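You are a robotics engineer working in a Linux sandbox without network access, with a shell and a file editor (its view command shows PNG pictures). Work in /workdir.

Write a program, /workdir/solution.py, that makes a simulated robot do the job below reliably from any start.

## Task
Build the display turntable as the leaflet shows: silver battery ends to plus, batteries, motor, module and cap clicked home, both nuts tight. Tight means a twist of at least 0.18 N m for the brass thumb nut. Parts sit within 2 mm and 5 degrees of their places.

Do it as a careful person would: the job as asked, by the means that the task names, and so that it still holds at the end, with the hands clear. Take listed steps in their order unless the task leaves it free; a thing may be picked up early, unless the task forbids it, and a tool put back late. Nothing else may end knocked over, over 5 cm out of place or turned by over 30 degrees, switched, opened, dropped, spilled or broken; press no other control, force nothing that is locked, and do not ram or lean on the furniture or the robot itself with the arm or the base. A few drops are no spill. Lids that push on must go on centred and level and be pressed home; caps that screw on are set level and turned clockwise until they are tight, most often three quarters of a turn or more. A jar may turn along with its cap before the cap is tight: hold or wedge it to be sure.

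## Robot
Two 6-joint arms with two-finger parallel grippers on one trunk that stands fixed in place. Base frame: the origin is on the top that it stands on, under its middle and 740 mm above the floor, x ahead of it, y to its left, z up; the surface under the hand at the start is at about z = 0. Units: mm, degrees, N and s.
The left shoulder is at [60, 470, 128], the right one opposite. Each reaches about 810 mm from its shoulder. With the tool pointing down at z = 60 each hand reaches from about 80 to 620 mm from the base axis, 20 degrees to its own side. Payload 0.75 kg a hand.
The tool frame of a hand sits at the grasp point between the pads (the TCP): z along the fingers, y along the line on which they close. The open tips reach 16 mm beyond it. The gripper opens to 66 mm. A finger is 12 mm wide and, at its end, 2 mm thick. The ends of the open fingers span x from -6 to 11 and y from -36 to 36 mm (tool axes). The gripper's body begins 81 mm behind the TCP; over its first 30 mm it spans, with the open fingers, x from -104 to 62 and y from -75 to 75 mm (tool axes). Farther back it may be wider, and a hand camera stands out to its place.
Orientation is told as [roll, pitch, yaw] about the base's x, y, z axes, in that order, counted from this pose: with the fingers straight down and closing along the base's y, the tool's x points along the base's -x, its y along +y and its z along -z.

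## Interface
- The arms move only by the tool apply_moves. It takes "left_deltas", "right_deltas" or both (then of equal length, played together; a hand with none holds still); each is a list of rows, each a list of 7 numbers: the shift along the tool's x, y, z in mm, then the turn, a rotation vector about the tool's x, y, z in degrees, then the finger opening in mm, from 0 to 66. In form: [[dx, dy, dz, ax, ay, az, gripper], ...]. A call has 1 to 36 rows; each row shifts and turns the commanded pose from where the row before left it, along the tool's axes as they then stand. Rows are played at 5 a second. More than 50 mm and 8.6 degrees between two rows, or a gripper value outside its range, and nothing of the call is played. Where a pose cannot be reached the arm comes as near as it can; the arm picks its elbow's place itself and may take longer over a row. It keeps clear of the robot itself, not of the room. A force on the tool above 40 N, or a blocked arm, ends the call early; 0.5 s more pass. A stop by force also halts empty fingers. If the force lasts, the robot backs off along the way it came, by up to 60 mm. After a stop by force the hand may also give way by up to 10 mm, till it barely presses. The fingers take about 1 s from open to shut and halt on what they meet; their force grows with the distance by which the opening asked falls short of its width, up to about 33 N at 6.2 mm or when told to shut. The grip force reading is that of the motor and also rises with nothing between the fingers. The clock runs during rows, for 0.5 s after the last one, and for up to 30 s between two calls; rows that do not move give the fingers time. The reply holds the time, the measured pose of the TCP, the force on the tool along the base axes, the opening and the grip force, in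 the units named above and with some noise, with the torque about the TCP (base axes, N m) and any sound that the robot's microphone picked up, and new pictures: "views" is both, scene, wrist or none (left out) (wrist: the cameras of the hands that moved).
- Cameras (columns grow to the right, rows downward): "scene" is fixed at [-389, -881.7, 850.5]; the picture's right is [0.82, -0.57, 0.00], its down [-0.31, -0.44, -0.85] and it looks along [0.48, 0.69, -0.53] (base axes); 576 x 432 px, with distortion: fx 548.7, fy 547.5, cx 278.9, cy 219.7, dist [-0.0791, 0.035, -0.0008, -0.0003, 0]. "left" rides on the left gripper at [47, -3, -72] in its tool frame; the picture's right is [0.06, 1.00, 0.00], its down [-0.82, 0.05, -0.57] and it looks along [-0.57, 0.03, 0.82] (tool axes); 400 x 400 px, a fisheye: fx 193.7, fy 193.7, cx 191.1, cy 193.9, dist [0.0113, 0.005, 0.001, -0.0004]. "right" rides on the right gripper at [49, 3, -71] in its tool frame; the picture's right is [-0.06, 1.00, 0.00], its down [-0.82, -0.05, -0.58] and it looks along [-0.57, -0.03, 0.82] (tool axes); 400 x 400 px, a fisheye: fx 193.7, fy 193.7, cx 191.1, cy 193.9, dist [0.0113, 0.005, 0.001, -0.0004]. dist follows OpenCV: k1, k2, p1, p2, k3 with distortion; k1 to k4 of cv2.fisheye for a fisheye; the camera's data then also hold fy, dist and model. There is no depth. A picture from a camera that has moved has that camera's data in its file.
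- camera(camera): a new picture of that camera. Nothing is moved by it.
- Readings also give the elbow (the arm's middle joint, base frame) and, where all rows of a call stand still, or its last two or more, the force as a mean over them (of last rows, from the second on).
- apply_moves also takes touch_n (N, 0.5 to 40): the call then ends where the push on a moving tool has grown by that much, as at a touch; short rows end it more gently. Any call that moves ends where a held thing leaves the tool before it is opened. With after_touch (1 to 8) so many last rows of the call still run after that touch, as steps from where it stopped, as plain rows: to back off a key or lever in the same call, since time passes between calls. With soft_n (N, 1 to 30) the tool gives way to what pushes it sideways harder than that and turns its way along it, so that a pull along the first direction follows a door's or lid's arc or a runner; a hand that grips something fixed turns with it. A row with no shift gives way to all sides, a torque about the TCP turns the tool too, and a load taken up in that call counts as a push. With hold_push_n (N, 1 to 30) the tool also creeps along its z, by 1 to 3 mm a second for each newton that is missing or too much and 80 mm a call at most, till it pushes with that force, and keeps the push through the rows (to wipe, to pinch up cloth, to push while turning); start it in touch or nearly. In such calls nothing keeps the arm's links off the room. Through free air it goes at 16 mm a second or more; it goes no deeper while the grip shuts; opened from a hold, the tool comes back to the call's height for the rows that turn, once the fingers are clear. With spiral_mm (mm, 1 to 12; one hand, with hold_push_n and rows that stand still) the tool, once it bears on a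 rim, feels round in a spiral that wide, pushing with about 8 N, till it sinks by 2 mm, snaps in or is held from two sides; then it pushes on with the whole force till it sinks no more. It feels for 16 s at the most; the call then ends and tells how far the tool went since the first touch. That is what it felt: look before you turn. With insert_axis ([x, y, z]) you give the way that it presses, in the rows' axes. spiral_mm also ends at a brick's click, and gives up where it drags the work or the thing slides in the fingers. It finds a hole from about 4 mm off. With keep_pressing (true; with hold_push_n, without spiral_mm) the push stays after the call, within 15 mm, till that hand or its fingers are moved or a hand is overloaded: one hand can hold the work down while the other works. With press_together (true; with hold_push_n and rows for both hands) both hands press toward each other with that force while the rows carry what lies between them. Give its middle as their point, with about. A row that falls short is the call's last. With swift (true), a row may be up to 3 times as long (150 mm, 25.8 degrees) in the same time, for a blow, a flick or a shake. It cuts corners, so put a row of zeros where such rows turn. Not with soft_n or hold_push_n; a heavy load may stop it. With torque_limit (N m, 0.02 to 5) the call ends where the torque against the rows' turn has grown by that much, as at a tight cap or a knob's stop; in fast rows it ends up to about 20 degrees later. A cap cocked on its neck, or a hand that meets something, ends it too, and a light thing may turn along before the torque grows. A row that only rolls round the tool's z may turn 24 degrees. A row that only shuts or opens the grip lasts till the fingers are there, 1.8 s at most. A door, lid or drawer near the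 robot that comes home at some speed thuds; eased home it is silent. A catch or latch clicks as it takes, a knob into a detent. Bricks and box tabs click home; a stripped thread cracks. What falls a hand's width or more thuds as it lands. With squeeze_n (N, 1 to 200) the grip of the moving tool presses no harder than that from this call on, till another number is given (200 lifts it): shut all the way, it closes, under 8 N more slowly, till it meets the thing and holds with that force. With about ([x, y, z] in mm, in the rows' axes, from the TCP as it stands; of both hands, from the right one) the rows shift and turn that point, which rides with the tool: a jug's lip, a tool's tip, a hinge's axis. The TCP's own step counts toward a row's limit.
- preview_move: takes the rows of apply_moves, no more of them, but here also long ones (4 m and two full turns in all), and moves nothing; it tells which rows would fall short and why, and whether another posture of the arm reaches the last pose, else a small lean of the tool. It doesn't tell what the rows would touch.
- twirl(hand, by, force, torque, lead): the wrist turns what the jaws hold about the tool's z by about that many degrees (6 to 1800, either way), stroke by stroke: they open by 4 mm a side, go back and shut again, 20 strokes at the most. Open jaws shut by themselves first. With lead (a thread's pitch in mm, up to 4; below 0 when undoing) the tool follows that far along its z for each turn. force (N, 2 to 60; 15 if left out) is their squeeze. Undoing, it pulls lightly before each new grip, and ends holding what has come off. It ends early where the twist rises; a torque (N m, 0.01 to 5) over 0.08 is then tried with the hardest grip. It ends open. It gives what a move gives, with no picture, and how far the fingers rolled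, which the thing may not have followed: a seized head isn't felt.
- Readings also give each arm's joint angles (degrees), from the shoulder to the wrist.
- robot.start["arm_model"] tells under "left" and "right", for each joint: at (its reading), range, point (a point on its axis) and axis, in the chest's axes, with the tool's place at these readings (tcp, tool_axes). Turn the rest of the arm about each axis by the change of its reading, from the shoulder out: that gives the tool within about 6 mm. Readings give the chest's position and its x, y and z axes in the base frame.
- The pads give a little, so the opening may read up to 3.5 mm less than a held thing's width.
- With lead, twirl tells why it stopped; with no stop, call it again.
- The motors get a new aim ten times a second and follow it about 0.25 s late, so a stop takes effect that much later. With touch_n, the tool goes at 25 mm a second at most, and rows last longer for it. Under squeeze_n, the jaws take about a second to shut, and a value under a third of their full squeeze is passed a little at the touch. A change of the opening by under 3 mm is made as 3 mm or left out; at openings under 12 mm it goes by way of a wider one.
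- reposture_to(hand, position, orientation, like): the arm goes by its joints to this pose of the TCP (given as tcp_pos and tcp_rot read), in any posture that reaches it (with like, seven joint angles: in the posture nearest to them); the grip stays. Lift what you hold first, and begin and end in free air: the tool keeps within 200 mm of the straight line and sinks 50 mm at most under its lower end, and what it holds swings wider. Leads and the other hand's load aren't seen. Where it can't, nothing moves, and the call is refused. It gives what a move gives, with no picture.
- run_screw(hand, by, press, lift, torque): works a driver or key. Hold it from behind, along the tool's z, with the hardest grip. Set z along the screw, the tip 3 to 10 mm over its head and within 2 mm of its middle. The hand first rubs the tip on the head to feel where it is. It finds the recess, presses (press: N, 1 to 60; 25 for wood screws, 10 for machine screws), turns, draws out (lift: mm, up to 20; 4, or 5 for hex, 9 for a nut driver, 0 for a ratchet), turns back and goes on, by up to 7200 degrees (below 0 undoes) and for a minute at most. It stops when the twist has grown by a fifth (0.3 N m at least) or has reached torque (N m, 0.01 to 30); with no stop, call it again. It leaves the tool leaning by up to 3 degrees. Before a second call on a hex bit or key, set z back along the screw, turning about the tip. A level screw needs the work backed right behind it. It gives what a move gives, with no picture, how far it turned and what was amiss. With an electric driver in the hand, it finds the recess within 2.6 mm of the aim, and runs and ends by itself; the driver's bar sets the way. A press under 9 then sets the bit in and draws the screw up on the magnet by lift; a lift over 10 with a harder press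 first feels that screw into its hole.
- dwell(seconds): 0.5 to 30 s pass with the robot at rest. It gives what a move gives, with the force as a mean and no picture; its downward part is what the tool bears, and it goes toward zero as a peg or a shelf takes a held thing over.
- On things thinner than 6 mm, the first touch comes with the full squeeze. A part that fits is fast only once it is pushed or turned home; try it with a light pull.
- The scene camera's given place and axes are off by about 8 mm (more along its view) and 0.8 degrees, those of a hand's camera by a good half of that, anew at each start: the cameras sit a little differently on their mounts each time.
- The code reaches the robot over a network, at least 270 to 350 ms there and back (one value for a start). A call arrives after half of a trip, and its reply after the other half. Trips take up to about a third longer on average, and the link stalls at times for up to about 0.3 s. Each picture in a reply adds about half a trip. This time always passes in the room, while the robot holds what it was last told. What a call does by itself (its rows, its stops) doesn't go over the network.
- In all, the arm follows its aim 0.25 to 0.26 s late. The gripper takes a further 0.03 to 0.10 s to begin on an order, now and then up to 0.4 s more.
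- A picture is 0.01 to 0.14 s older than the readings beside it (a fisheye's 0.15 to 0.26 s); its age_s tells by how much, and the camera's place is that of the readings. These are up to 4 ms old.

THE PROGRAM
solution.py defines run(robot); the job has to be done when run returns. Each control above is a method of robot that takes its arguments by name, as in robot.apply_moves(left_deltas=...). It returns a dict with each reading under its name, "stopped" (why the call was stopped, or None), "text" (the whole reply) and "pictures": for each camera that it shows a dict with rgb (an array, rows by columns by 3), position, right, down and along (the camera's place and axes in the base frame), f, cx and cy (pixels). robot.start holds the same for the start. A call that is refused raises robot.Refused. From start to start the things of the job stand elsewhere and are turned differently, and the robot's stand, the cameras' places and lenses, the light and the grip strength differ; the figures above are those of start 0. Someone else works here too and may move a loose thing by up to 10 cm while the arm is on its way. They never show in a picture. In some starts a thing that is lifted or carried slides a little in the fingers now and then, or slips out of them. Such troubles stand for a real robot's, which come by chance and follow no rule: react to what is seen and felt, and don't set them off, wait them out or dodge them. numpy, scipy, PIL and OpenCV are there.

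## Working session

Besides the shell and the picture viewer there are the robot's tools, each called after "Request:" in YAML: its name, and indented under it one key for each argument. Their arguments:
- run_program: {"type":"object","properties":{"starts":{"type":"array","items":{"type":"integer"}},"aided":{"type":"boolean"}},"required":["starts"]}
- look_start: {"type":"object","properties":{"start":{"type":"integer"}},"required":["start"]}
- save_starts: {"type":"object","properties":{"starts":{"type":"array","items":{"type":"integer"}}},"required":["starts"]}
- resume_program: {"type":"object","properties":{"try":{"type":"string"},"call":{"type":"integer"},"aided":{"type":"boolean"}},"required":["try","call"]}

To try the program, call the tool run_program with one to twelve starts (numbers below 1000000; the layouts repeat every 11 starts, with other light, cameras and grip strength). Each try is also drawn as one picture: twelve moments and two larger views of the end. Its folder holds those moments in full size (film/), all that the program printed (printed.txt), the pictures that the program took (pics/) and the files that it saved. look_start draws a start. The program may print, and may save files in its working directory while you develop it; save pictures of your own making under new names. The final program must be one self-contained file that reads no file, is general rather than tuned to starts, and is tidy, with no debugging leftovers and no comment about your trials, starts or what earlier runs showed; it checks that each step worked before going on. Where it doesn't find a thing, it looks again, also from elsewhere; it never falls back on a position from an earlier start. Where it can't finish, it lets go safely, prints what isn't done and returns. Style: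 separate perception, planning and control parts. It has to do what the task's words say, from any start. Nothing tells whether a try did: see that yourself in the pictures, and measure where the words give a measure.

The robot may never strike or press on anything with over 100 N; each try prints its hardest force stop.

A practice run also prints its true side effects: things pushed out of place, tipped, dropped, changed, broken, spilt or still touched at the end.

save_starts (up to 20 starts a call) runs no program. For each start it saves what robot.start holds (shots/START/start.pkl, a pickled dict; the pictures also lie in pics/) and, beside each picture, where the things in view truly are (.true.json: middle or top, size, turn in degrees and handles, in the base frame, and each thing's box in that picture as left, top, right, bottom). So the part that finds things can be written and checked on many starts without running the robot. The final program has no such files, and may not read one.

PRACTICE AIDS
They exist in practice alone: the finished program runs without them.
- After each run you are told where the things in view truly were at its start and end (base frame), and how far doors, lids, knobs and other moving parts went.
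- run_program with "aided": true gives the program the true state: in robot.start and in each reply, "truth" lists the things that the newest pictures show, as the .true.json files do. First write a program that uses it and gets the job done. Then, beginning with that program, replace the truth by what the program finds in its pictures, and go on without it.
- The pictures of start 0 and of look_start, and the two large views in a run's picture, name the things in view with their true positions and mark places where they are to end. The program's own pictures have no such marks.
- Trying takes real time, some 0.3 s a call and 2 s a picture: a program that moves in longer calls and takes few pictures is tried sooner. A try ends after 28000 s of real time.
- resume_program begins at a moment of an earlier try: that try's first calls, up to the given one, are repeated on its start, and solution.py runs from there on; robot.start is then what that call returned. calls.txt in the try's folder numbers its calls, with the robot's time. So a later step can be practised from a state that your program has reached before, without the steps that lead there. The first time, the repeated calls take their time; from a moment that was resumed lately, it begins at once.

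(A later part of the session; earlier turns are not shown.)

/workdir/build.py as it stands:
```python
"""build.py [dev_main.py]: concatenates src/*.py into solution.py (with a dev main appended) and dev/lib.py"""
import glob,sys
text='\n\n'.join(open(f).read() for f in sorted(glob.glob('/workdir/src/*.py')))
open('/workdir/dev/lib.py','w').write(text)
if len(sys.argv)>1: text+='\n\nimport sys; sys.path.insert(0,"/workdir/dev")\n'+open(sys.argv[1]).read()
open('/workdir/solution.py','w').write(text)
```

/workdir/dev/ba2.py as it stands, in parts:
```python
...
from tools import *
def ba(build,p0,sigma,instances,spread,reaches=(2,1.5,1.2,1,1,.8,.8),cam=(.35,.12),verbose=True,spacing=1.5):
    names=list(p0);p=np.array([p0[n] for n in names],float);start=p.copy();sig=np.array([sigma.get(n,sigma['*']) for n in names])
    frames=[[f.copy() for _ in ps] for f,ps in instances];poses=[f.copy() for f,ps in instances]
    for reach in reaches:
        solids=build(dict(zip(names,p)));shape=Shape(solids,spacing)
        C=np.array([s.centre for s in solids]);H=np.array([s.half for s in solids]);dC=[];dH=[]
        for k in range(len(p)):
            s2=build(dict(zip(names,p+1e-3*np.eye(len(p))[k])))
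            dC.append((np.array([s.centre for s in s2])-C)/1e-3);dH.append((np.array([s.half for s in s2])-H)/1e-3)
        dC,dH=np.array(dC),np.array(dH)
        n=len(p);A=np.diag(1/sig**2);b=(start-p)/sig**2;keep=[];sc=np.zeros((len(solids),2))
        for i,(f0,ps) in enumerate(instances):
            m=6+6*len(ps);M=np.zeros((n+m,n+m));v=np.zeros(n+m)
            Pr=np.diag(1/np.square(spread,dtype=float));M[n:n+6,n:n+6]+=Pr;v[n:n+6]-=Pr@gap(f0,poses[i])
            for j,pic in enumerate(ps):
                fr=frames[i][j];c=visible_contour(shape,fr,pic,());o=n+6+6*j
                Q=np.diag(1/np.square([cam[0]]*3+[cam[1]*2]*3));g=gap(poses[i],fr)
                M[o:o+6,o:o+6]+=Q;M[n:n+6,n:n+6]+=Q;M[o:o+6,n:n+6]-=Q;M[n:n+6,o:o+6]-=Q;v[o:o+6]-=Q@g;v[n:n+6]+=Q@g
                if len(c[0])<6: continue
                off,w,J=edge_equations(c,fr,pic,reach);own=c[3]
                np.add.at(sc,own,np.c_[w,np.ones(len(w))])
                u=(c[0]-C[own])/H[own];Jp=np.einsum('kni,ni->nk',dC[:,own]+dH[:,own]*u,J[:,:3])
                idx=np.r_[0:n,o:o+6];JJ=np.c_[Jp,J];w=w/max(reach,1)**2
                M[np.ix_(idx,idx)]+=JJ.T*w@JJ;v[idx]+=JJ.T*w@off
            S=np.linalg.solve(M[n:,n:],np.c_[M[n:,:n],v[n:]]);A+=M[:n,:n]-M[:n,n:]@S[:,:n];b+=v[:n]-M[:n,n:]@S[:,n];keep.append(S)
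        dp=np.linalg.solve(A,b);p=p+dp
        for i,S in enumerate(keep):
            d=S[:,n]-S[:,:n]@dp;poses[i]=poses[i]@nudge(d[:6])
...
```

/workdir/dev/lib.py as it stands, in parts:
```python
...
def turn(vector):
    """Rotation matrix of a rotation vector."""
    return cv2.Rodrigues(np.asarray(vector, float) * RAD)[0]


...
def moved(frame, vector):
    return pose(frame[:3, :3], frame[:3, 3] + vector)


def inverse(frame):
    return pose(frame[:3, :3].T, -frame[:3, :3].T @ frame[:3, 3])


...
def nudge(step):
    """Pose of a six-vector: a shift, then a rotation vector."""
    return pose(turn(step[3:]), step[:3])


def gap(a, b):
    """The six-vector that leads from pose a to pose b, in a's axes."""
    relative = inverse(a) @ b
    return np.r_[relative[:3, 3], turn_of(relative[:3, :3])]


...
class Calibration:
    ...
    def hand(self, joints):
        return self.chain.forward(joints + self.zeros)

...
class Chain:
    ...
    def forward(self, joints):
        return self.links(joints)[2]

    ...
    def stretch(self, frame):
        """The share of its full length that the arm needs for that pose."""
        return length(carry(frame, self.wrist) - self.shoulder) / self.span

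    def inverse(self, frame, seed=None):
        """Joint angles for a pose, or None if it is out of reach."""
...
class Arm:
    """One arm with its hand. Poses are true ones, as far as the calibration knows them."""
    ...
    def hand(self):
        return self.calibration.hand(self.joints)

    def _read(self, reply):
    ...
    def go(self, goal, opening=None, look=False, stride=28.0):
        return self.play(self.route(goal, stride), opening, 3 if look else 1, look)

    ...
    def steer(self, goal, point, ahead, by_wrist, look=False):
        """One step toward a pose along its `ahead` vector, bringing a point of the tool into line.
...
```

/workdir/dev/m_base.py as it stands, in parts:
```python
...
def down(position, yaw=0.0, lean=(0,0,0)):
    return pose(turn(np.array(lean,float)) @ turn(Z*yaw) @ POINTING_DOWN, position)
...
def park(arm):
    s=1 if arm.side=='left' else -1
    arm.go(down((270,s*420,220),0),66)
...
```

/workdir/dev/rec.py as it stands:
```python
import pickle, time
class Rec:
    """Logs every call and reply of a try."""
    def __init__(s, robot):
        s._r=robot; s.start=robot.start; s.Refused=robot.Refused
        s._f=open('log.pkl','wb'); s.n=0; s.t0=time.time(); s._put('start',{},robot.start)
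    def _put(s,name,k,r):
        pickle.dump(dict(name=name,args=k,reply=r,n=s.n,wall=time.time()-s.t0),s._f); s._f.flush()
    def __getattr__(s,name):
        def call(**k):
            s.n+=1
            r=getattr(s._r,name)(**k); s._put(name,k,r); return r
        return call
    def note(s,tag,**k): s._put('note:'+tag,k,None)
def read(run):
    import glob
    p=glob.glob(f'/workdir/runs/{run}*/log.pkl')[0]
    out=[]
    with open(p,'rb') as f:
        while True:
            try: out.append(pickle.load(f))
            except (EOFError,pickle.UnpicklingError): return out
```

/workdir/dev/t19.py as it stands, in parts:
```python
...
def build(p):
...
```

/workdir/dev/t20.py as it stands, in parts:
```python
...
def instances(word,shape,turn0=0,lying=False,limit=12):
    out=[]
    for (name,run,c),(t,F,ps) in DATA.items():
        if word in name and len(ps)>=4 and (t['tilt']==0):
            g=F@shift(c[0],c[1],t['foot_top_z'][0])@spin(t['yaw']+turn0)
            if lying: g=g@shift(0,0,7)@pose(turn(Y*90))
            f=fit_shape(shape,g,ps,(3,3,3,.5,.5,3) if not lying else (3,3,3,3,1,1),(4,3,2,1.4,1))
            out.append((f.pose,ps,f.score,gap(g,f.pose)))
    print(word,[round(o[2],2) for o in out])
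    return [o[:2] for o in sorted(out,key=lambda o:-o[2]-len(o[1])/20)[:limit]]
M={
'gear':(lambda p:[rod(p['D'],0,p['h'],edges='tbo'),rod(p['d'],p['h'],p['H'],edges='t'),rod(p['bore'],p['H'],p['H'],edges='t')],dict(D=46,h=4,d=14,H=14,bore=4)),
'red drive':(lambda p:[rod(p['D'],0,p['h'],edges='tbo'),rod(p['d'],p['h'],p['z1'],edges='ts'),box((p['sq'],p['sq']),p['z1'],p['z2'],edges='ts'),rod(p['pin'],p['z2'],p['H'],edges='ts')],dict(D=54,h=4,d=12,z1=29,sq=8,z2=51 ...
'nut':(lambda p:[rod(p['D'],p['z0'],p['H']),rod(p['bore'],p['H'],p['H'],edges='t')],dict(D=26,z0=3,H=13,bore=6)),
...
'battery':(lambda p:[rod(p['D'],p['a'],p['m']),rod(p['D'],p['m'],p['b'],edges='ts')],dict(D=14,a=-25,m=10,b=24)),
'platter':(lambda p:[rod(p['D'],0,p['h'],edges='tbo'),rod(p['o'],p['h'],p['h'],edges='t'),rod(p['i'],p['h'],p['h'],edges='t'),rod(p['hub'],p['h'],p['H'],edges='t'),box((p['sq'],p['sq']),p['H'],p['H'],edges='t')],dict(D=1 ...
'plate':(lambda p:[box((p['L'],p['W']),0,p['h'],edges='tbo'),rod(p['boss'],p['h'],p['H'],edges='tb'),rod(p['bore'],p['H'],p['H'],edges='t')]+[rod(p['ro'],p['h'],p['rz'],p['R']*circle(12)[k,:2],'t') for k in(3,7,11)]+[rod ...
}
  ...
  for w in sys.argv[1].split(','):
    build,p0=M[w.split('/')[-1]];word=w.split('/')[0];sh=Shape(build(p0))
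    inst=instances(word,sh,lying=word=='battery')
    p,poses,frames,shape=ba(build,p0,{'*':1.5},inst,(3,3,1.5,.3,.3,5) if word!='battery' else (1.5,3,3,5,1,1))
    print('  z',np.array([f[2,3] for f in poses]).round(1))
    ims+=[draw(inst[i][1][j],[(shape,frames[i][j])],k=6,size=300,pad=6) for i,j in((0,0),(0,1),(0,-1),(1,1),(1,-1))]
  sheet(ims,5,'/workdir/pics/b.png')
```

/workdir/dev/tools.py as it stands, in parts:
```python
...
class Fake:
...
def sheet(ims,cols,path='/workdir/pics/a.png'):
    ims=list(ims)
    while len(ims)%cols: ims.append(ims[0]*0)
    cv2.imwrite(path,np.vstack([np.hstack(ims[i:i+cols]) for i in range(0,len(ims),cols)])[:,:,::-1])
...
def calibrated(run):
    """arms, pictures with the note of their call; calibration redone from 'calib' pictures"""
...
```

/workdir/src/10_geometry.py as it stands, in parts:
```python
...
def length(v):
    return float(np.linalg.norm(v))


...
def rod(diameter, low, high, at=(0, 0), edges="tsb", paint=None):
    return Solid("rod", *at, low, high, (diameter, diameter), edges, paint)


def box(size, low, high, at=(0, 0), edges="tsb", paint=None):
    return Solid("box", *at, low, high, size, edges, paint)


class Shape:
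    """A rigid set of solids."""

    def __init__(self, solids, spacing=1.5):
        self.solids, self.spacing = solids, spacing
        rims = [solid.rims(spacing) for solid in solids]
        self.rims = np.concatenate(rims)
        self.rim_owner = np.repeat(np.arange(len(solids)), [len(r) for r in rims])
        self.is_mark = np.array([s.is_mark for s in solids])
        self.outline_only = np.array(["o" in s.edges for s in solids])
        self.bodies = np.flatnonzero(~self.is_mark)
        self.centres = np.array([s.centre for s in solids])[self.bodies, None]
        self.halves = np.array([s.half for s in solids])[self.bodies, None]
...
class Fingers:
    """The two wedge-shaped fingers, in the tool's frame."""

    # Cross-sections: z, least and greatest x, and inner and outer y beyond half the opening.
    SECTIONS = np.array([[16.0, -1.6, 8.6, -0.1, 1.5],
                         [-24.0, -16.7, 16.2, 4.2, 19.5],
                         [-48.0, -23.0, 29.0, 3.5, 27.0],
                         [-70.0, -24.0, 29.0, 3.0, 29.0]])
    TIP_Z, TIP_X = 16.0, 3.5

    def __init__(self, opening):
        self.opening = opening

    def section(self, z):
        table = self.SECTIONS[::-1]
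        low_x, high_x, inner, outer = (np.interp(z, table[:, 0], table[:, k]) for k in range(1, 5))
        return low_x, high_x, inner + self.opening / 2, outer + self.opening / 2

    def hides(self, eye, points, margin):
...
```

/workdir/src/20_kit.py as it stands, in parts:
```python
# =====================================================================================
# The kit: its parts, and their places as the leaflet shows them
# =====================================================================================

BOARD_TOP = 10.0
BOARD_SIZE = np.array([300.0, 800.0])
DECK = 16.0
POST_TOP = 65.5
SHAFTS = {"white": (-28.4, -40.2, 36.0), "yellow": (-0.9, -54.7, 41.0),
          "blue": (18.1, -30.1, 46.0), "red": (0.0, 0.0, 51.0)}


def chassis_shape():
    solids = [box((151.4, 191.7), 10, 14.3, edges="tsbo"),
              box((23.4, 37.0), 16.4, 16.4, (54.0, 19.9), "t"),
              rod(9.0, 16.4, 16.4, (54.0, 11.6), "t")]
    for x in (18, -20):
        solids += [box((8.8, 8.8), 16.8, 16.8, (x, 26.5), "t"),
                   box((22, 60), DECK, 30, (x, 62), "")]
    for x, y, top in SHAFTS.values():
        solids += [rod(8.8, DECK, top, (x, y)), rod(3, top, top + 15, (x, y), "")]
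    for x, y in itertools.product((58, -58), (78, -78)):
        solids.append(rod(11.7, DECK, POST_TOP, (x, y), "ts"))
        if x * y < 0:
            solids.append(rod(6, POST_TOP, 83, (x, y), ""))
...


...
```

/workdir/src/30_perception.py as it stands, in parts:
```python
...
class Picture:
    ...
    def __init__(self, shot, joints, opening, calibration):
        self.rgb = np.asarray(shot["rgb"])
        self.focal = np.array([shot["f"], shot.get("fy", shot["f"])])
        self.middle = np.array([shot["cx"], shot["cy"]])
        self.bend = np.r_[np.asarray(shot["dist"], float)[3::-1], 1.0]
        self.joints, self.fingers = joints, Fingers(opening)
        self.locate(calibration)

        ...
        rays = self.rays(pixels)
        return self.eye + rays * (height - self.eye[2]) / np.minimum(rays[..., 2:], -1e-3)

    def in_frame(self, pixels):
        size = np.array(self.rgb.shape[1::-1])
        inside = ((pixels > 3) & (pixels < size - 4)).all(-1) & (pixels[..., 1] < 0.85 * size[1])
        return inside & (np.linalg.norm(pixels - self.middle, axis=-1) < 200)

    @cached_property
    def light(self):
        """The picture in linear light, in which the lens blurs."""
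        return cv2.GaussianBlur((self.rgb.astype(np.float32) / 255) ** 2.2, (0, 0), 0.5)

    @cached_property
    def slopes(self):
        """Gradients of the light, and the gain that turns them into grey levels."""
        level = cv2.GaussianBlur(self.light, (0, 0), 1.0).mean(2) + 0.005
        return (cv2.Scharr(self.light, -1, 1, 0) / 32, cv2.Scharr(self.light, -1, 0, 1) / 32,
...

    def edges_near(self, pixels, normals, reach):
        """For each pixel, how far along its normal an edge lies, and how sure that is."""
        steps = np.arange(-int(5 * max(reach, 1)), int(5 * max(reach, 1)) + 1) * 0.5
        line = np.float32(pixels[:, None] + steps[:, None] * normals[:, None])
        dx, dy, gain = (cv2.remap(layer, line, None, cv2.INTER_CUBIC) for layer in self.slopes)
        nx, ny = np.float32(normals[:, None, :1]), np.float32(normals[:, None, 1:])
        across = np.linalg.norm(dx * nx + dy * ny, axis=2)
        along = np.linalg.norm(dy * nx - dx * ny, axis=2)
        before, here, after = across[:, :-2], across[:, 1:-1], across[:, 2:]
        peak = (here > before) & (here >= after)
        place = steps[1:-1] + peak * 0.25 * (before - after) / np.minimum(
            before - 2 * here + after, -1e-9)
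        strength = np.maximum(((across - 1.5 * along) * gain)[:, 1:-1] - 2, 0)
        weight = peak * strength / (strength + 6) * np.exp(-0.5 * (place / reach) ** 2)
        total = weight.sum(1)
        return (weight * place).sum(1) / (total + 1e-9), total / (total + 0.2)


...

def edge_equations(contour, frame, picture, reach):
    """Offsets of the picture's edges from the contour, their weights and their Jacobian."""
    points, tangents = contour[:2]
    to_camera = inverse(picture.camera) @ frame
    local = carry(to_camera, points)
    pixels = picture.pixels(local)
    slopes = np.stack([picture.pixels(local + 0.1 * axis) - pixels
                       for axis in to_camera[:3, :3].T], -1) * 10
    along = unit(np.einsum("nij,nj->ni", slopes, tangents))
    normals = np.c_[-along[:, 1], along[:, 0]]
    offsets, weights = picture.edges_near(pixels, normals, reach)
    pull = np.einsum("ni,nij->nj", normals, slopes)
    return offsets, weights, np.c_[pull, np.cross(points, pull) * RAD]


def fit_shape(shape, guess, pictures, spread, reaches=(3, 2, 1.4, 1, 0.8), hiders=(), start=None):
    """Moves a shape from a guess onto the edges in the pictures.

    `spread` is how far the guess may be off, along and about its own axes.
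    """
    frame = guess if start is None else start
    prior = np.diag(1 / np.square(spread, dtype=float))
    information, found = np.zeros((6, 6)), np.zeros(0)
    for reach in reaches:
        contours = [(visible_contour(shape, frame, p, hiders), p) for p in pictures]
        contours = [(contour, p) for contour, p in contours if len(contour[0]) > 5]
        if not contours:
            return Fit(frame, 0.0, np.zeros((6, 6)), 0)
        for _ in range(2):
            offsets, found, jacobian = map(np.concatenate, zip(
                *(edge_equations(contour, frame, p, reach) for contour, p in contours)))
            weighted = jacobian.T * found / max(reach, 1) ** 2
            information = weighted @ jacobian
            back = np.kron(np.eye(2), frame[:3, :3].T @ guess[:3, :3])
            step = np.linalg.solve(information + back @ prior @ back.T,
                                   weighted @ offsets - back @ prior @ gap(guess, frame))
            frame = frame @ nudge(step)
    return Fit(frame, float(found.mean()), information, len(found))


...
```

View /workdir/pics/b.png

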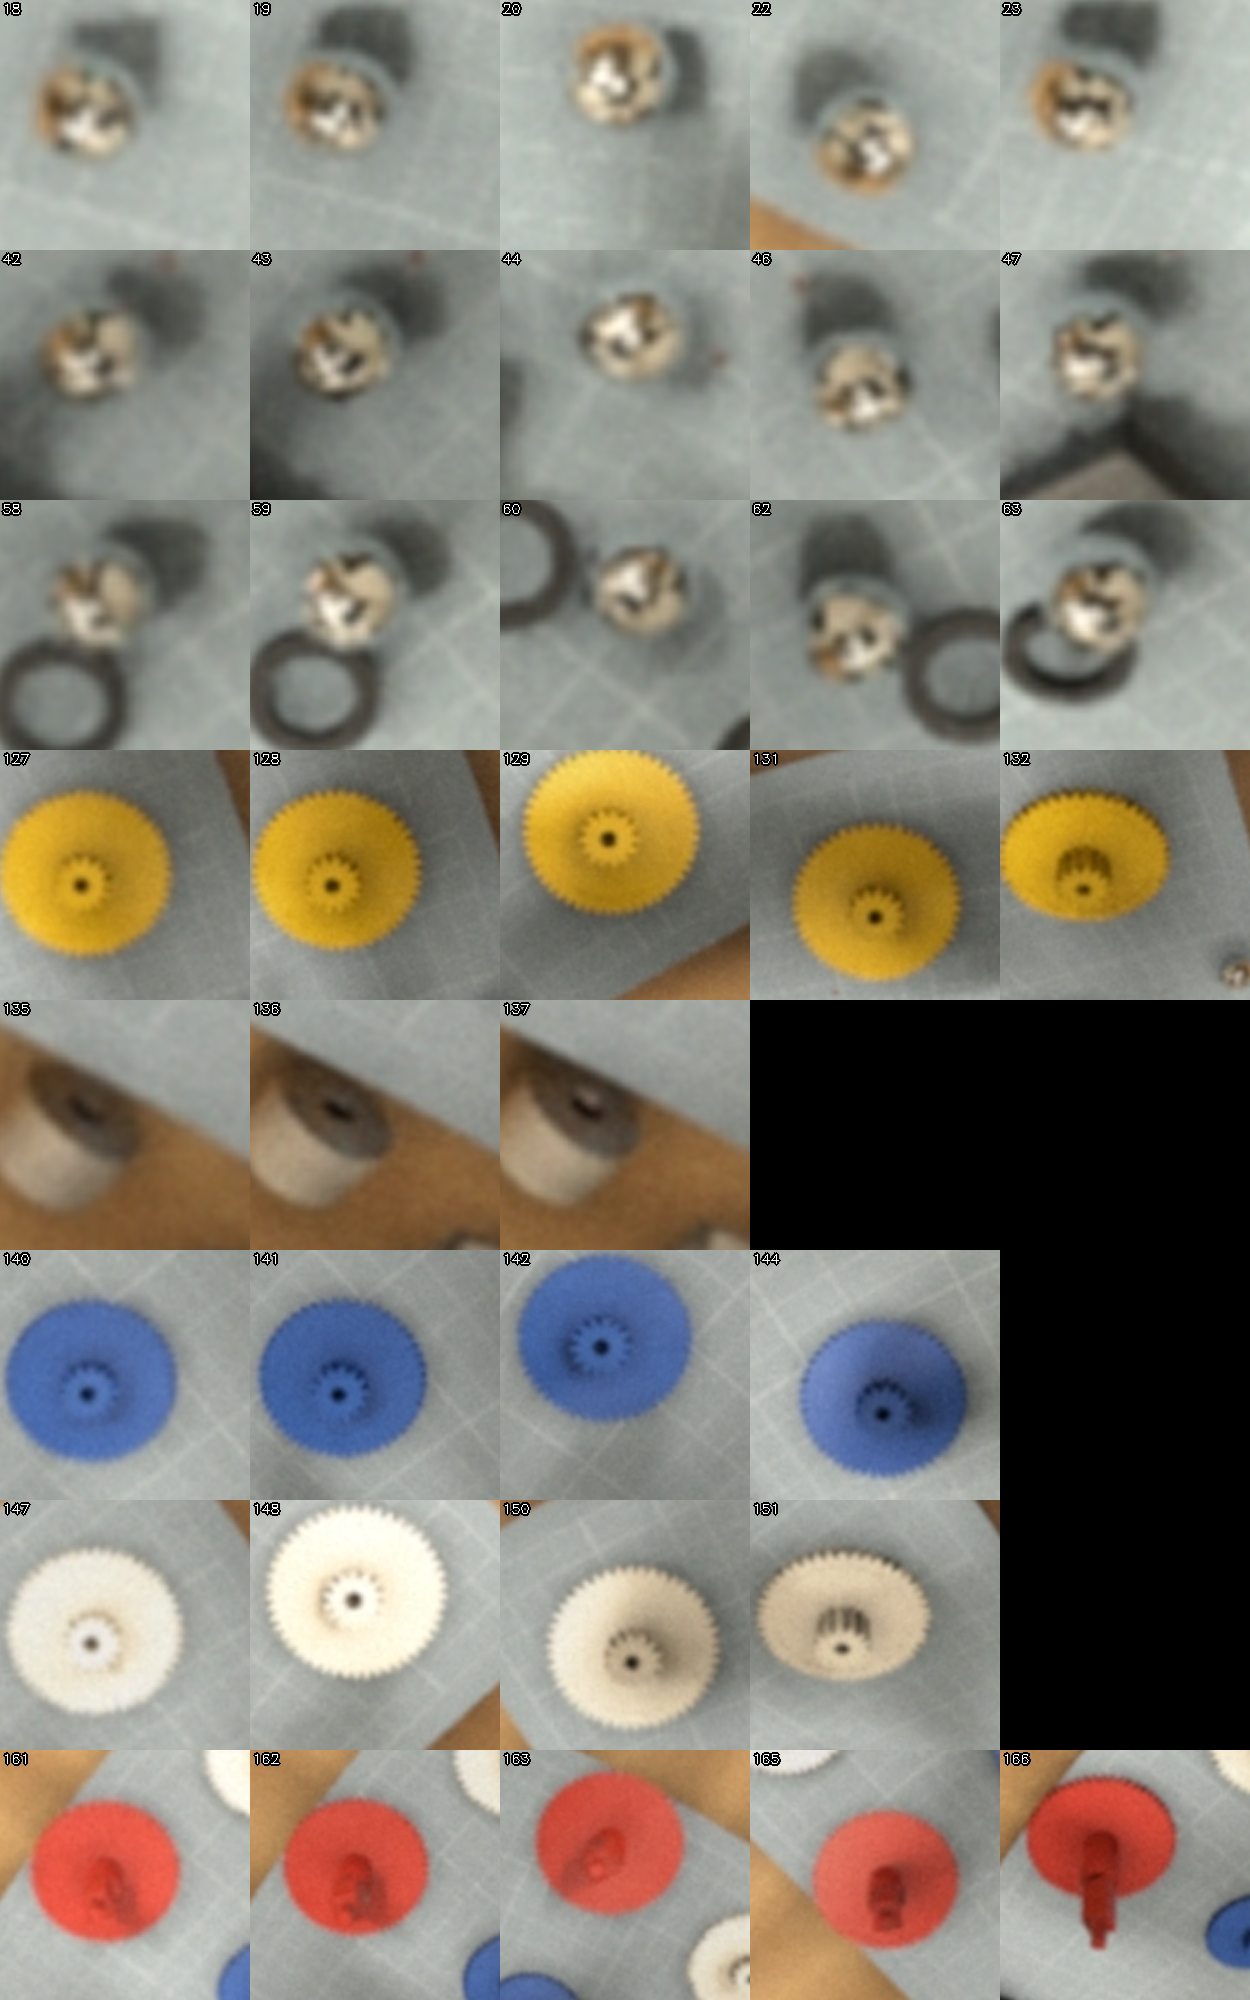

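```bash
cd /workdir/dev && cat >> tools.py <<'E'
def uncache(ps):
    for p in ps:
        for k in('light','slopes','tone','paints'): p.__dict__.pop(k,None)
E
python3 - <<'E'
s=open('t20.py').read()
s=s.replace("            out.append((f.pose,ps,f.score,gap(g,f.pose)))","            out.append((f.pose,ps,f.score,gap(g,f.pose)));uncache(ps)").replace("  sheet(ims,5,","    for f,ps in inst: uncache(ps)\n  sheet(ims,5,").replace("size=300","size=190")
s=s.replace("  sheet(ims,5,","  sheet(ims,10,")
open('t20.py','w').write(s)
E
OMP_NUM_THREADS=1 python3 t20.py 'white/gear,yellow/gear,blue/gear,red drive,nut,motor,module,cap,battery,platter,plate' | sed 's/np.float64//g'
```

```text
white [0.35, 0.45, 0.37, 0.38, 0.53, 0.57, 0.48, 0.55, 0.45]
D=48.05(0.08) h=2.55(0.19) d=13.49(0.07) H=12.63(0.15) bore=4.26(0.07)
  found per solid [0.49 0.33 0.81]
  z [ 7.6 10.7 11.4  9.5 10.3 10.5  9.9  8.8 10.7]
yellow [0.65, 0.49, 0.5, 0.41, 0.63, 0.65, 0.56, 0.56]
D=47.85(0.08) h=0.48(0.21) d=13.30(0.08) H=10.39(0.17) bore=4.29(0.08)
  found per solid [0.61 0.41 0.81]
  z [11.1 12.1 11.5 10.4 11.  11.7 12.  12.7]
blue [0.62, 0.51, 0.44, 0.43, 0.57, 0.62, 0.59, 0.59, 0.58, 0.52]
D=49.35(0.07) h=0.20(0.19) d=13.09(0.07) H=11.03(0.15) bore=4.32(0.07)
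  found per solid [0.66 0.35 0.79]
  z [12.2 10.6 11.9 11.4 11.2 11.7 11.5 11.7 12.4 11.9]
red drive [0.52, 0.52, 0.55, 0.57, 0.56, 0.53, 0.47, 0.58, 0.58]
D=56.74(0.08) h=2.91(0.25) d=13.43(0.05) z1=30.17(0.24) sq=8.78(0.04) z2=48.37(0.22) pin=4.18(0.06) H=57.27(0.22)
  found per solid [0.76 0.49 0.54 0.47]
  z [ 7.5  9.3 10.   8.1  8.9  9.6  9.7  9.9  8.2]
nut [0.56, 0.72, 0.64, 0.67, 0.69, 0.66, 0.65, 0.66, 0.69, 0.73, 0.7, 0.72, 0.67, 0.69, 0.74, 0.69, 0.75]
D=25.52(0.04) z0=4.22(0.43) H=12.89(0.42) bore=6.62(0.06)
  found per solid [0.7 0.8]
  z [9.2 8.6 8.7 8.8 8.3 6.9 6.9 6.9 7.5 7.2 6.7 8. ]
motor [0.59, 0.58, 0.6, 0.59, 0.63, 0.58, 0.61, 0.6, 0.64, 0.61, 0.6]
D=24.61(0.04) h=17.89(0.13) d=14.33(0.05) H=25.50(0.14)
  found per solid [0.62 0.48]
  z [7.8 6.6 7.2 8.  6.9 6.9 6.4 6.3 8.3 9.3 6.3]
module [0.6, 0.6, 0.61, 0.62, 0.68, 0.65]
L=31.71(0.08) W=17.70(0.05) h=14.63(0.15) d=9.86(0.07) H=17.58(0.17) x=7.99(0.06)
  found per solid [0.63 0.81]
  z [ 6.   7.4  7.9 -1.7  3.7  6.3]
cap [0.64, 0.62, 0.62, 0.65, 0.65, 0.56, 0.7, 0.63]
D=20.85(0.04) H=13.98(0.14)
  found per solid [0.65]
  z [3.7 6.9 5.4 4.4 9.3 7.8 6.6 5.1]
battery [0.54, 0.59, 0.51, 0.62, 0.63, 0.57, 0.64, 0.65, 0.64, 0.6, 0.65, 0.59, 0.66, 0.59]
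D=13.99(0.03) a=-24.29(0.61) m=8.78(0.61) b=24.39(0.61)
  found per solid [0.68 0.62]
  z [14.3 15.3 14.7 16.2 13.8 15.2 16.7 14.4 14.9 13.5 13.6 16. ]
platter [0.69, 0.76, 0.76, 0.75, 0.75, 0.75, 0.76, 0.75, 0.77, 0.75, 0.78]
D=139.81(0.12) h=5.16(0.23) o=131.94(0.11) i=119.72(0.10) hub=34.37(0.04) H=16.50(0.23) sq=10.10(0.05)
  found per solid [0.79 0.81 0.81 0.71 0.77]
  z [4.9 8.2 7.7 7.6 7.3 7.7 7.6 6.2 8.5 4.8 7.1]
plate [0.42, 0.47, 0.46, 0.46, 0.49, 0.45, 0.48, 0.45, 0.46, 0.47, 0.47]
L=190.62(0.16) W=150.29(0.13) h=2.57(0.27) boss=40.11(0.04) H=13.60(0.25) bore=15.93(0.05) ro=17.53(0.03) ri=17.45(0.03) rz=2.78(0.25) R=50.03(0.04) hole=5.47(0.08) hx=77.19(0.08) hy=57.23(0.07)
  found per solid [0.75 0.69 0.74 0.62 0.61 0.54 0.61 0.61 0.54 0.58 0.53]
  z [ 7.6  8.   9.4  7.6  8.6 10.6  7.9  8.4  9.7  7.1  8.8]
```

```bash
cd /workdir && python3 - <<'E'
s=open('src/20_kit.py').read()
i=s.index('DECK =')
s=s[:i]+'''DECK = 19.0
POST_TOP = 68.0
STUD_TOP = 83.0
STUDS = [(-58.0, 78.0), (58.0, -78.0)]
HOLDERS = [(18.0, 61.1), (-20.0, 61.1)]
SOCKET = (54.0, 19.8)
MOTOR_RING = (-36.2, -10.0)
SHAFTS = {"white": (-28.45, -40.05, 39.0), "yellow": (-1.0, -54.55, 44.0),
          "blue": (18.0, -30.0, 49.0), "red": (0.0, 0.0, 54.0)}
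PIN_LENGTH = 16.0


def chassis_shape():
    paint = DECK + 0.15
    solids = [box((150.3, 190.4), 13, 18.2, edges="tsbo"),
              box((22.6, 36.3), paint, paint, SOCKET, "t"),
              box((18.6, 32.3), paint, paint, SOCKET, "t"),
              rod(8.9, paint, paint, (SOCKET[0], SOCKET[1] - 8.1), "t"),
              rod(32, DECK, DECK + 6, MOTOR_RING, "")]
    for x, y in HOLDERS:
        solids += [box((8.7, 8.7), paint, paint, (x, 26.6), "t"),
                   box((12.8, 52), DECK, 22.6, (x, y), "")]
        solids += [box((14.6, 3), DECK, 35, (x, y + end), "tso") for end in (27.8, -27.8)]
        solids += [box((21, 6.3), DECK, 30.2, (x, y + end), "") for end in (18, -18)]
    for x, y, top in SHAFTS.values():
        solids += [rod(8.8, DECK, top, (x, y)), rod(4, top, top + PIN_LENGTH, (x, y), "")]
    for x, y in itertools.product((58, -58), (78, -78)):
        solids.append(rod(11.75, DECK, POST_TOP, (x, y), "ts"))
    solids += [rod(6, POST_TOP, STUD_TOP, at, "") for at in STUDS]
    return Shape(solids, spacing=2.5)


CHASSIS = chassis_shape()
'''
open('src/20_kit.py','w').write(s)
s=open('src/30_perception.py').read()
a=s.index("    @cached_property\n    def light");b=s.index("    def edges_near")
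s=s[:a]+'''    def slopes(self, blur):
        """Gradients of the linear light, and the gain that turns them into grey levels."""
        if blur not in self._slopes:
            light = cv2.GaussianBlur((self.rgb.astype(np.float32) / 255) ** 2.2, (0, 0), blur)
            level = cv2.GaussianBlur(light, (0, 0), 1.0).mean(2) + 0.005
            self._slopes[blur] = (cv2.Scharr(light, -1, 1, 0) / 32, cv2.Scharr(light, -1, 0, 1) / 32,
                                  255 / 2.2 * level ** (1 / 2.2 - 1) * np.hypot(1, blur - 0.5))
        return self._slopes[blur]

'''+s[b:]
s=s.replace("def edges_near(self, pixels, normals, reach):","def edges_near(self, pixels, normals, reach, blur):").replace("for layer in self.slopes)","for layer in self.slopes(blur))")
s=s.replace("        self.joints, self.fingers = joints, Fingers(opening)\n","        self.joints, self.fingers, self._slopes = joints, Fingers(opening), {}\n")
s=s.replace("def edge_equations(contour, frame, picture, reach):","def edge_equations(contour, frame, picture, reach, grain=0.0):").replace("    offsets, weights = picture.edges_near(pixels, normals, reach)\n","    blur = max(0.5, round(2 * grain * picture.focal[0] / length(local.mean(0))) / 2)\n    offsets, weights = picture.edges_near(pixels, normals, reach, blur)\n")
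s=s.replace("edge_equations(contour, frame, p, reach) for","edge_equations(contour, frame, p, reach, shape.grain) for")
open('src/30_perception.py','w').write(s)
s=open('src/10_geometry.py').read()
s=s.replace('''    """A rigid set of solids."""

    def __init__(self, solids, spacing=1.5):
        self.solids, self.spacing = solids, spacing''','''    """A rigid set of solids; `grain` is the blur in mm that evens out its teeth."""

    def __init__(self, solids, spacing=1.5, grain=0.0):
        self.solids, self.spacing, self.grain = solids, spacing, grain''').replace("    TIP_Z, TIP_X = 16.0, 3.5\n","    TIP_Z, TIP_X = 16.0, 3.5\n    grain = 0.0\n")
open('src/10_geometry.py','w').write(s)
s=open('dev/tools.py').read()
s=s.replace("for k in('light','slopes','tone','paints')","p._slopes={}\n        for k in('light','tone','paints')")
open('dev/tools.py','w').write(s)
s=open('dev/ba2.py').read()
s=s.replace("spacing=1.5):","spacing=1.5,grain=0):").replace("Shape(solids,spacing)","Shape(solids,spacing,grain)").replace("edge_equations(c,fr,pic,reach)","edge_equations(c,fr,pic,reach,grain)")
open('dev/ba2.py','w').write(s)
s=open('dev/t20.py').read()
s=s.replace("sh=Shape(build(p0))","grain=1.0 if 'gear' in w or 'red' in w else 0;sh=Shape(build(p0),grain=grain)").replace("else (1.5,3,3,5,1,1))","else (1.5,3,3,5,1,1),grain=grain,reaches=(1.4,1.2,1,1,1,.8,.8,.8))")
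s=s.replace("dict(D=46,h=4,d=14,H=14,bore=4)","dict(D=48,h=4,d=14,H=14,bore=4.3)").replace("dict(D=54,h=4,d=12,z1=29,sq=8,z2=51,pin=4,H=58)","dict(D=56,h=4,d=14,z1=30,sq=9,z2=49,pin=4.5,H=58)").replace("boss=34,H=15,bore=13,ro=17,ri=13,rz=7,R=48","boss=40,H=15,bore=16,ro=19,ri=15,rz=7,R=50").replace("h=6,o=134,i=120,hub=34,H=17,sq=9","h=5,o=132,i=120,hub=34,H=17,sq=10")
open('dev/t20.py','w').write(s)
E
python3 build.py; cd dev; rm cal_*.pkl; cat > recal.py <<'E'
from tools import *
from multiprocessing import Pool
def job(r): calibrated(r)
with Pool(2) as p: p.map(job,['012']+[f'010_start{s}' for s in range(12,22)],1)
E
OMP_NUM_THREADS=1 python3 recal.py;  OMP_NUM_THREADS=1 python3 t20.py 'white/gear,yellow/gear,blue/gear,red drive,nut,motor,module,cap,battery,platter,plate' | grep -v '^[a-z ]* \['
```

```text
D=47.85(0.07) h=0.65(0.16) d=12.98(0.06) H=10.31(0.13) bore=4.04(0.07)
D=47.50(0.08) h=3.46(0.21) d=12.93(0.06) H=12.87(0.17) bore=4.11(0.08)
D=49.35(0.07) h=2.88(0.18) d=12.79(0.06) H=13.62(0.14) bore=4.14(0.07)
D=56.57(0.08) h=3.61(0.25) d=13.58(0.05) z1=30.93(0.26) sq=8.79(0.04) z2=48.68(0.23) pin=4.22(0.07) H=57.87(0.22)
D=25.53(0.04) z0=4.23(0.43) H=12.90(0.42) bore=6.63(0.06)
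D=24.61(0.04) h=17.99(0.13) d=14.24(0.06) H=25.43(0.14)
L=31.74(0.08) W=17.72(0.05) h=14.59(0.15) d=9.87(0.07) H=17.53(0.17) x=8.01(0.06)
D=20.86(0.04) H=13.99(0.14)
D=13.99(0.03) a=-24.30(0.61) m=8.78(0.61) b=24.40(0.61)
D=139.70(0.12) h=4.69(0.23) o=131.83(0.11) i=119.61(0.10) hub=34.32(0.04) H=16.05(0.23) sq=10.09(0.05)
L=190.79(0.16) W=150.40(0.13) h=2.62(0.27) boss=40.15(0.04) H=13.66(0.25) bore=15.96(0.05) ro=20.44(0.03) ri=13.99(0.04) rz=5.76(0.25) R=51.11(0.04) hole=5.43(0.07) hx=77.22(0.08) hy=57.31(0.07)
```

```bash
cd /workdir
cat dev/m_base.py > dev/m_steer.py && cat >> dev/m_steer.py <<'E'
def run(robot):
    robot=Rec(robot)
    arms={s:Arm(robot,s) for s in('left','right')}
    rng=np.random.default_rng(0)
    park(arms['right']); arm=arms['left']
    for k in range(10):
        r,b=rng.uniform(330,560),rng.uniform(-60,-20)
        p=arm.chain.shoulder*(1,1,0)+turn(Z*b)@X*r+Z*125
        goal=down(p,b+rng.uniform(-100,100))
        arm.go(moved(goal,Z*50)); arm.go(moved(goal,Z*22))
        out=[]
        for i in range(14):
            e=arm.hand[:3,3]-goal[:3,3]; rad=turn(Z*b)
            out.append(f"{(rad.T@e)[0]:.2f},{(rad.T@e)[1]:.2f},{e[2]:.1f}")
            if e[2]<0: break
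            arm.steer(goal,(0,0,0),-Z*(3 if e[2]>8 else 1.5),i>=3)
        print(round(r),' | '.join(out),gap(goal,arm.hand)[3:],arm.reply['time_s'])
E
python3 build.py dev/m_steer.py
```

```text
(no output)
```

Request:
run_program:
  starts: [15]

```text
start 15: the program crashed; ended at 190 s after 121 calls; force stops 0; side effects: none; picture: runs/013_start15/film.png
truly, at the start (base frame, mm): white gear middle [349.0, -186.0, 17.0], turned -80.0 degrees; yellow gear middle [168.0, -155.0, 17.0], turned -155.0 degrees; blue gear middle [226.0, -228.0, 17.0], turned -72.0 degrees; red drive gear middle [317.0, -301.0, 39.0], turned 100.0 degrees; clear top plate middle [373.0, 335.0, 18.0], turned -90.0 degrees; steel ball middle [267.0, 452.0, 17.0], turned -16.0 degrees; steel ball middle [163.0, 95.0, 17.0], turned 37.0 degrees; steel ball middle [239.0, 294.0, 17.0], turned -116.0 degrees; black platter middle [451.0, -330.0, 19.0], turned 169.0 degrees; green battery middle [164.0, 203.0, 17.0], turned 8.0 degrees; green battery middle [134.0, 153.0, 7.0], turned -92.0 degrees; brass thumb nut middle [242.0, 185.0, 17.0], turned -114.0 degrees; brass thumb nut middle [187.0, -8.0, 17.0], turned -135.0 degrees; round motor middle [188.0, 346.0, 22.0], turned 131.0 degrees; speed module middle [212.0, 467.0, 16.0], turned 78.0 degrees; silver centre cap middle [450.0, -198.0, 17.0], turned -35.0 degrees
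truly, at the end (base frame, mm): white gear middle [349.0, -186.0, 17.0], turned -80.0 degrees; yellow gear middle [168.0, -155.0, 17.0], turned -155.0 degrees; blue gear middle [226.0, -228.0, 17.0], turned -72.0 degrees; red drive gear middle [317.0, -301.0, 39.0], turned 100.0 degrees; clear top plate middle [373.0, 335.0, 18.0], turned -90.0 degrees; steel ball middle [267.0, 452.0, 17.0], turned -16.0 degrees; steel ball middle [163.0, 95.0, 17.0], turned 37.0 degrees; steel ball middle [239.0, 294.0, 17.0], turned -116.0 degrees; black platter middle [451.0, -330.0, 19.0], turned 169.0 degrees; green battery middle [164.0, 203.0, 17.0], turned 8.0 degrees; green battery middle [134.0, 153.0, 7.0], turned -92.0 degrees; brass thumb nut middle [242.0, 185.0, 17.0], turned -114.0 degrees; brass thumb nut middle [187.0, -8.0, 17.0], turned -135.0 degrees; round motor middle [188.0, 346.0, 22.0], turned 131.0 degrees; speed module middle [212.0, 467.0, 16.0], turned 78.0 degrees; silver centre cap middle [450.0, -198.0, 17.0], turned -35.0 degrees
0.41,-0.94,4.3 | -0.36,0.12,2.7 | -0.09,0.03,1.7 | -0.32,0.25,0.2 | 0.40,-0.05,-1.8 [ 0.3  -0.2  -0.02] 51.0
470 0.69,1.53,27.6 | -0.95,0.78,24.6 | 0.84,-1.06,20.0 | 1.10,-0.91,17.2 | -0.67,-0.09,12.7 | 0.52,-0.32,10.7 | 0.14,-0.08,8.8 | -0.80,-0.06,6.4 | -0.22,-0.06,6.1 | 0.12,0.14,5.0 | 0.71,0.14,3.2 | -0.10,0.13,-0.2 [-0.2 -0.2 -0.1] 70.0
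545 1.28,-4.80,27.8 | 1.10,-4.67,26.8 | -1.14,-4.47,22.9 | -1.14,-4.47,22.6 | -1.05,-4.65,22.0 | -0.55,-4.96,21.6 | -0.01,-5.57,21.2 | -0.00,-5.80,20.7 | 0.05,-6.11,19.8 | 0.05,-6.33,19.0 | 0.37,-6.51,18.4 | 0.46,-6.91,17.9 | 0.55,-6.86,17.3 | 0.82,-7.17,16.5 [-1.06 13.09  0.69] 94.4
527 2.38,-0.20,14.1 | -0.94,-1.22,11.0 | 0.04,-0.77,8.9 | -2.47,0.30,8.0 | 0.60,0.53,4.9 | 1.23,0.61,4.7 | -0.84,0.47,1.3 | -0.14,-0.30,-1.4 [ 0.4   0.2  -0.03] 110.2
370 1.05,-1.27,27.1 | -0.45,-0.21,23.7 | 0.19,0.32,20.4 | -0.45,-0.43,16.8 | -0.09,-0.48,14.9 | -0.12,0.28,10.6 | 1.08,0.07,8.0 | -0.06,-1.02,5.5 | 0.14,-0.04,4.2 | -0.70,0.78,2.8 | -0.49,-0.34,0.5 | 0.23,0.00,-1.4 [-0.4  -0.1   0.12] 128.5
399 -0.02,0.86,27.8 | -0.76,-0.24,24.7 | 0.13,-1.05,21.1 | -0.40,-0.04,18.4 | 0.38,0.14,14.5 | 0.38,0.00,12.6 | -0.14,-0.62,9.2 | 0.23,-0.13,6.6 | 0.10,0.15,4.7 | -0.63,-0.53,2.9 | 0.09,-0.27,1.3 | -0.19,-0.12,-0.2 [ 0.1  -0.3   0.07] 148.9
359 2.08,-1.97,28.5 | -1.14,0.59,24.8 | 0.21,-0.20,20.5 | -0.34,1.00,19.5 | -0.07,-0.14,16.2 | -0.12,-0.06,12.3 | -0.07,-0.14,10.1 | 0.04,-0.31,6.7 | -0.63,-0.39,4.7 | -0.34,0.63,3.0 | 0.54,-0.34,2.0 | 0.12,-0.26,0.3 | 0.13,0.46,-1.1 [-0.1  -0.3   0.16] 171.3
472 1.53,1.52,30.5 | -0.52,0.61,23.4 | -0.25,-0.80,23.2 | 0.10,-1.44,19.9 | 0.24,-1.16,16.4 | 0.11,0.68,12.9 | -0.88,-0.16,9.7 | 0.18,0.04,7.0 | 0.61,0.04,6.1 | 0.61,0.18,5.0 | -1.09,0.19,1.6 | -0.39,0.05,-0.1 [-0.1  -0.3  -0.11] 189.9
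Traceback (most recent call last):
  File "solution.py", line 871, in run
    arm.go(moved(goal,Z*50)); arm.go(moved(goal,Z*22))
    ~~~~~~^^^^^^^^^^^^^^^^^^
  File "solution.py", line 786, in go
    return self.play(self.route(goal, stride), opening, 3 if look else 1, look)
                     ~~~~~~~~~~^^^^^^^^^^^^^^
  File "solution.py", line 771, in route
    raise OutOfReach(f"the {self.side} arm cannot reach {goal[:3, 3].round()}")
<run_path>.OutOfReach: the left arm cannot reach [528. 171. 175.]
```

```bash
cd /workdir/dev && cat > t21.py <<'E'
from tools import *
import sys
log=rec.read(sys.argv[1]);a=Arm(Fake(log[0]['reply']),'left');aim=a.joints.copy();F=a.chain.forward(aim)
lo,hi=int(sys.argv[2]),int(sys.argv[3])
for e in log[1:]:
    if not e['reply'] or 'left_deltas' not in e['args']: continue
    q0=a.joints;a0=aim
    for r in e['args']['left_deltas']: F=F@nudge(np.array(r[:6]))
    aim=a.chain.inverse(F,aim);a._read(e['reply'])
    x=[l for l in e['reply']['text'].splitlines() if not l.startswith(('left','right','chest','time'))]
    if aim is None: aim=a0
    if lo<=e['n']<=hi: print(e['n'],'daim',aim-a0,'dq',a.joints-q0,'lead',aim-a.joints,round(a.chain.stretch(F),3),x or '')
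E
python3 t21.py 013 28 62
```

```text
28 daim [-0.    0.1   0.19  0.12 -0.37  0.14] dq [ 0.01  0.05  0.14  0.01 -0.29  0.1 ] lead [   0.09    0.66    0.36   -0.69   -0.13 -359.13] 0.636 
29 daim [-0.    0.1   0.19  0.02 -0.31  0.06] dq [-0.03  0.12  0.16 -0.01 -0.18 -0.02] lead [   0.12    0.64    0.38   -0.66   -0.26 -359.04] 0.635 
30 daim [-0.    0.1   0.19  0.08 -0.36  0.05] dq [ 0.05  0.26  0.1  -0.   -0.36  0.15] lead [   0.07    0.48    0.47   -0.57   -0.26 -359.15] 0.634 
31 daim [  3.2   23.33 -43.57   0.7   19.91 -74.82] dq [  2.92  23.24 -42.09   0.56  19.35 -73.94] lead [   0.35    0.57   -1.     -0.43    0.3  -360.03] 0.876 
32 daim [-0.    0.43  4.69 -0.   -5.12 -0.  ] dq [-0.01  0.59  3.25 -0.   -4.55 -0.15] lead [   0.36    0.4     0.45   -0.42   -0.28 -359.88] 0.855 
33 daim [ 0.36  0.33  0.05 -0.59  0.47  0.36] dq [ 0.31  0.15  0.34 -0.52  0.1  -0.03] lead [   0.42    0.59    0.15   -0.49    0.1  -359.49] 0.855 
34 daim [ 0.05  0.26  0.17  0.26 -0.82  0.15] dq [ 0.13  0.54  0.04  0.21 -0.51  0.01] lead [   0.34    0.31    0.28   -0.44   -0.21 -359.35] 0.854 
35 daim [-0.24 -0.69  0.83 -0.27 -0.76  0.14] dq [-0.01  0.05  0.45 -0.01 -0.61  0.09] lead [   0.11   -0.44    0.67   -0.7    -0.36 -359.3 ] 0.85 
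36 daim [ 0.    0.3   0.45 -0.21 -0.28  0.11] dq [ 0.01 -0.06  0.97 -0.27 -0.66  0.05] lead [   0.1    -0.07    0.15   -0.64    0.02 -359.24] 0.848 
37 daim [-0.    0.21  0.44 -0.02 -0.68  0.09] dq [ 0.05  0.09  0.24 -0.05 -0.63  0.06] lead [   0.05    0.05    0.35   -0.62   -0.03 -359.21] 0.846 
38 daim [-0.    0.18  0.43 -0.1  -0.41  0.1 ] dq [-0.02 -0.09  0.51 -0.02 -0.52  0.08] lead [   0.07    0.31    0.27   -0.7     0.08 -359.19] 0.844 
39 daim [-0.    0.1   0.43 -0.02 -0.49  0.01] dq [-0.01 -0.04  0.53  0.02 -0.39 -0.01] lead [   0.08    0.45    0.17   -0.74   -0.02 -359.18] 0.842 
40 daim [-0.    0.05  0.21 -0.01 -0.44  0.01] dq [ 0.01  0.06 -0.04 -0.02 -0.12  0.01] lead [   0.07    0.45    0.41   -0.73   -0.34 -359.18] 0.841 
41 daim [-0.    0.05  0.21 -0.01 -0.31  0.01] dq [-0.03  0.11  0.04 -0.   -0.15 -0.02] lead [   0.1     0.39    0.58   -0.75   -0.5  -359.15] 0.84 
42 daim [-0.    0.05  0.21  0.21 -0.23 -0.01] dq [ 0.    0.18  0.06 -0.   -0.24  0.1 ] lead [   0.1     0.26    0.73   -0.54   -0.49 -359.26] 0.839 
43 daim [-0.    0.05  0.21  0.07 -0.1  -0.54] dq [ 0.   -0.04  0.72 -0.   -0.68  0.  ] lead [   0.1     0.35    0.21   -0.47    0.09 -359.8 ] 0.838 
44 daim [  -3.63   21.6   -47.89    0.65   25.75 -108.6 ] dq [  -3.42   22.4   -48.48    0.95   26.62 -107.86] lead [  -0.11   -0.45    0.81   -0.77   -0.78 -360.54] 0.987 
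45 daim [-0.   -2.6  10.28  0.   -7.68  0.01] dq [ 0.14 -2.76  9.43 -0.09 -7.5  -0.15] lead [  -0.26   -0.3     1.66   -0.68   -0.96 -360.38] 0.969 
46 daim [-0.26 -0.15  0.86 -0.93 -0.3  -0.39] dq [ 0.18  0.03  0.13 -0.53 -0.04 -0.5 ] lead [  -0.69   -0.48    2.39   -1.08   -1.22 -360.26] 0.967 
47 daim [-0.67 -0.25  1.04 -0.15 -0.51  0.52] dq [ 0.01 -0.56  1.78 -0.07 -0.83 -0.11] lead [  -1.37   -0.18    1.65   -1.16   -0.91 -359.64] 0.965 
48 daim [-0.44  0.5   0.36 -0.08 -0.59  0.23] dq [ 0.02 -0.43  0.84 -0.05 -0.73  0.01] lead [  -1.83    0.76    1.16   -1.2    -0.77 -359.42] 0.964 
49 daim [ 0.   -0.14  0.83 -1.04 -0.95  0.42] dq [ 0.22 -0.5   1.03 -0.55 -0.92  0.46] lead [  -2.05    1.12    0.97   -1.68   -0.8  -359.46] 0.962 
50 daim [-0.   -0.13  0.8  -1.08 -0.91  0.19] dq [ 0.32 -0.13  0.32 -0.78 -0.41  0.03] lead [  -2.37    1.12    1.45   -1.98   -1.29 -359.3 ] 0.96 
51 daim [-0.   -0.12  0.8  -1.14 -0.78  0.36] dq [ 0.38 -0.24  0.54 -0.86 -0.63  0.2 ] lead [  -2.75    1.24    1.71   -2.26   -1.45 -359.13] 0.958 
52 daim [-0.   -0.11  0.78 -1.28 -0.64  0.45] dq [ 0.49 -0.38  0.83 -1.28 -0.72  0.39] lead [  -3.24    1.51    1.66   -2.26   -1.37 -359.08] 0.956 
53 daim [-0.   -0.1   0.76 -1.33 -0.62  0.48] dq [ 0.46 -0.56  1.25 -1.16 -1.12  0.51] lead [  -3.7     1.97    1.16   -2.43   -0.87 -359.11] 0.955 
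54 daim [-0.   -0.09  0.73 -1.41 -0.58  0.43] dq [ 0.46 -0.2   0.59 -1.21 -0.5   0.51] lead [  -4.16    2.08    1.31   -2.63   -0.96 -359.19] 0.953 
55 daim [-0.   -0.08  0.72 -1.46 -0.56  0.38] dq [ 0.57 -0.04  0.31 -1.51 -0.32  0.3 ] lead [  -4.73    2.05    1.72   -2.58   -1.2  -359.11] 0.951 
56 daim [-0.   -0.07  0.71 -1.5  -0.47  0.56] dq [ 0.48 -0.14  0.46 -1.21 -0.4   0.45] lead [  -5.21    2.11    1.96   -2.87   -1.28 -359.01] 0.949 
57 daim [-0.   -0.07  0.69 -1.59 -0.43  0.57] dq [ 0.42 -0.47  1.1  -1.17 -0.99  0.46] lead [  -5.63    2.51    1.56   -3.29   -0.71 -358.9 ] 0.947 
58 daim [-0.   -0.05  0.67 -1.58 -0.38  0.62] dq [ 0.62  0.07  0.22 -1.63 -0.18  0.41] lead [  -6.25    2.39    2.01   -3.24   -0.91 -358.68] 0.945 
59 daim [-0.   -0.05  0.66 -1.66 -0.29  0.79] dq [ 0.57  0.    0.39 -1.65 -0.16  0.89] lead [  -6.82    2.33    2.28   -3.25   -1.05 -358.79] 0.943 
60 daim [ 32.65  -4.09  -6.75  16.3    9.42 139.76] dq [ 25.89  -0.72  -5.18  12.78   9.31 140.62] lead [  -0.07   -1.04    0.7     0.27   -0.94 -359.64] 0.961 
61 daim [ 0.   -0.91  6.99 -0.   -6.08 -0.  ] dq [ 0.03 -0.23  6.16  0.07 -6.14  0.06] lead [  -0.1    -1.72    1.53    0.2    -0.87 -359.71] 0.942 
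62 daim [-0.31 -1.91  3.95  0.28 -3.11  0.36] dq [-0.02 -2.08  4.27  0.34 -3.25  0.5 ] lead [  -0.39   -1.54    1.21    0.13   -0.73 -359.84] 0.93 
```

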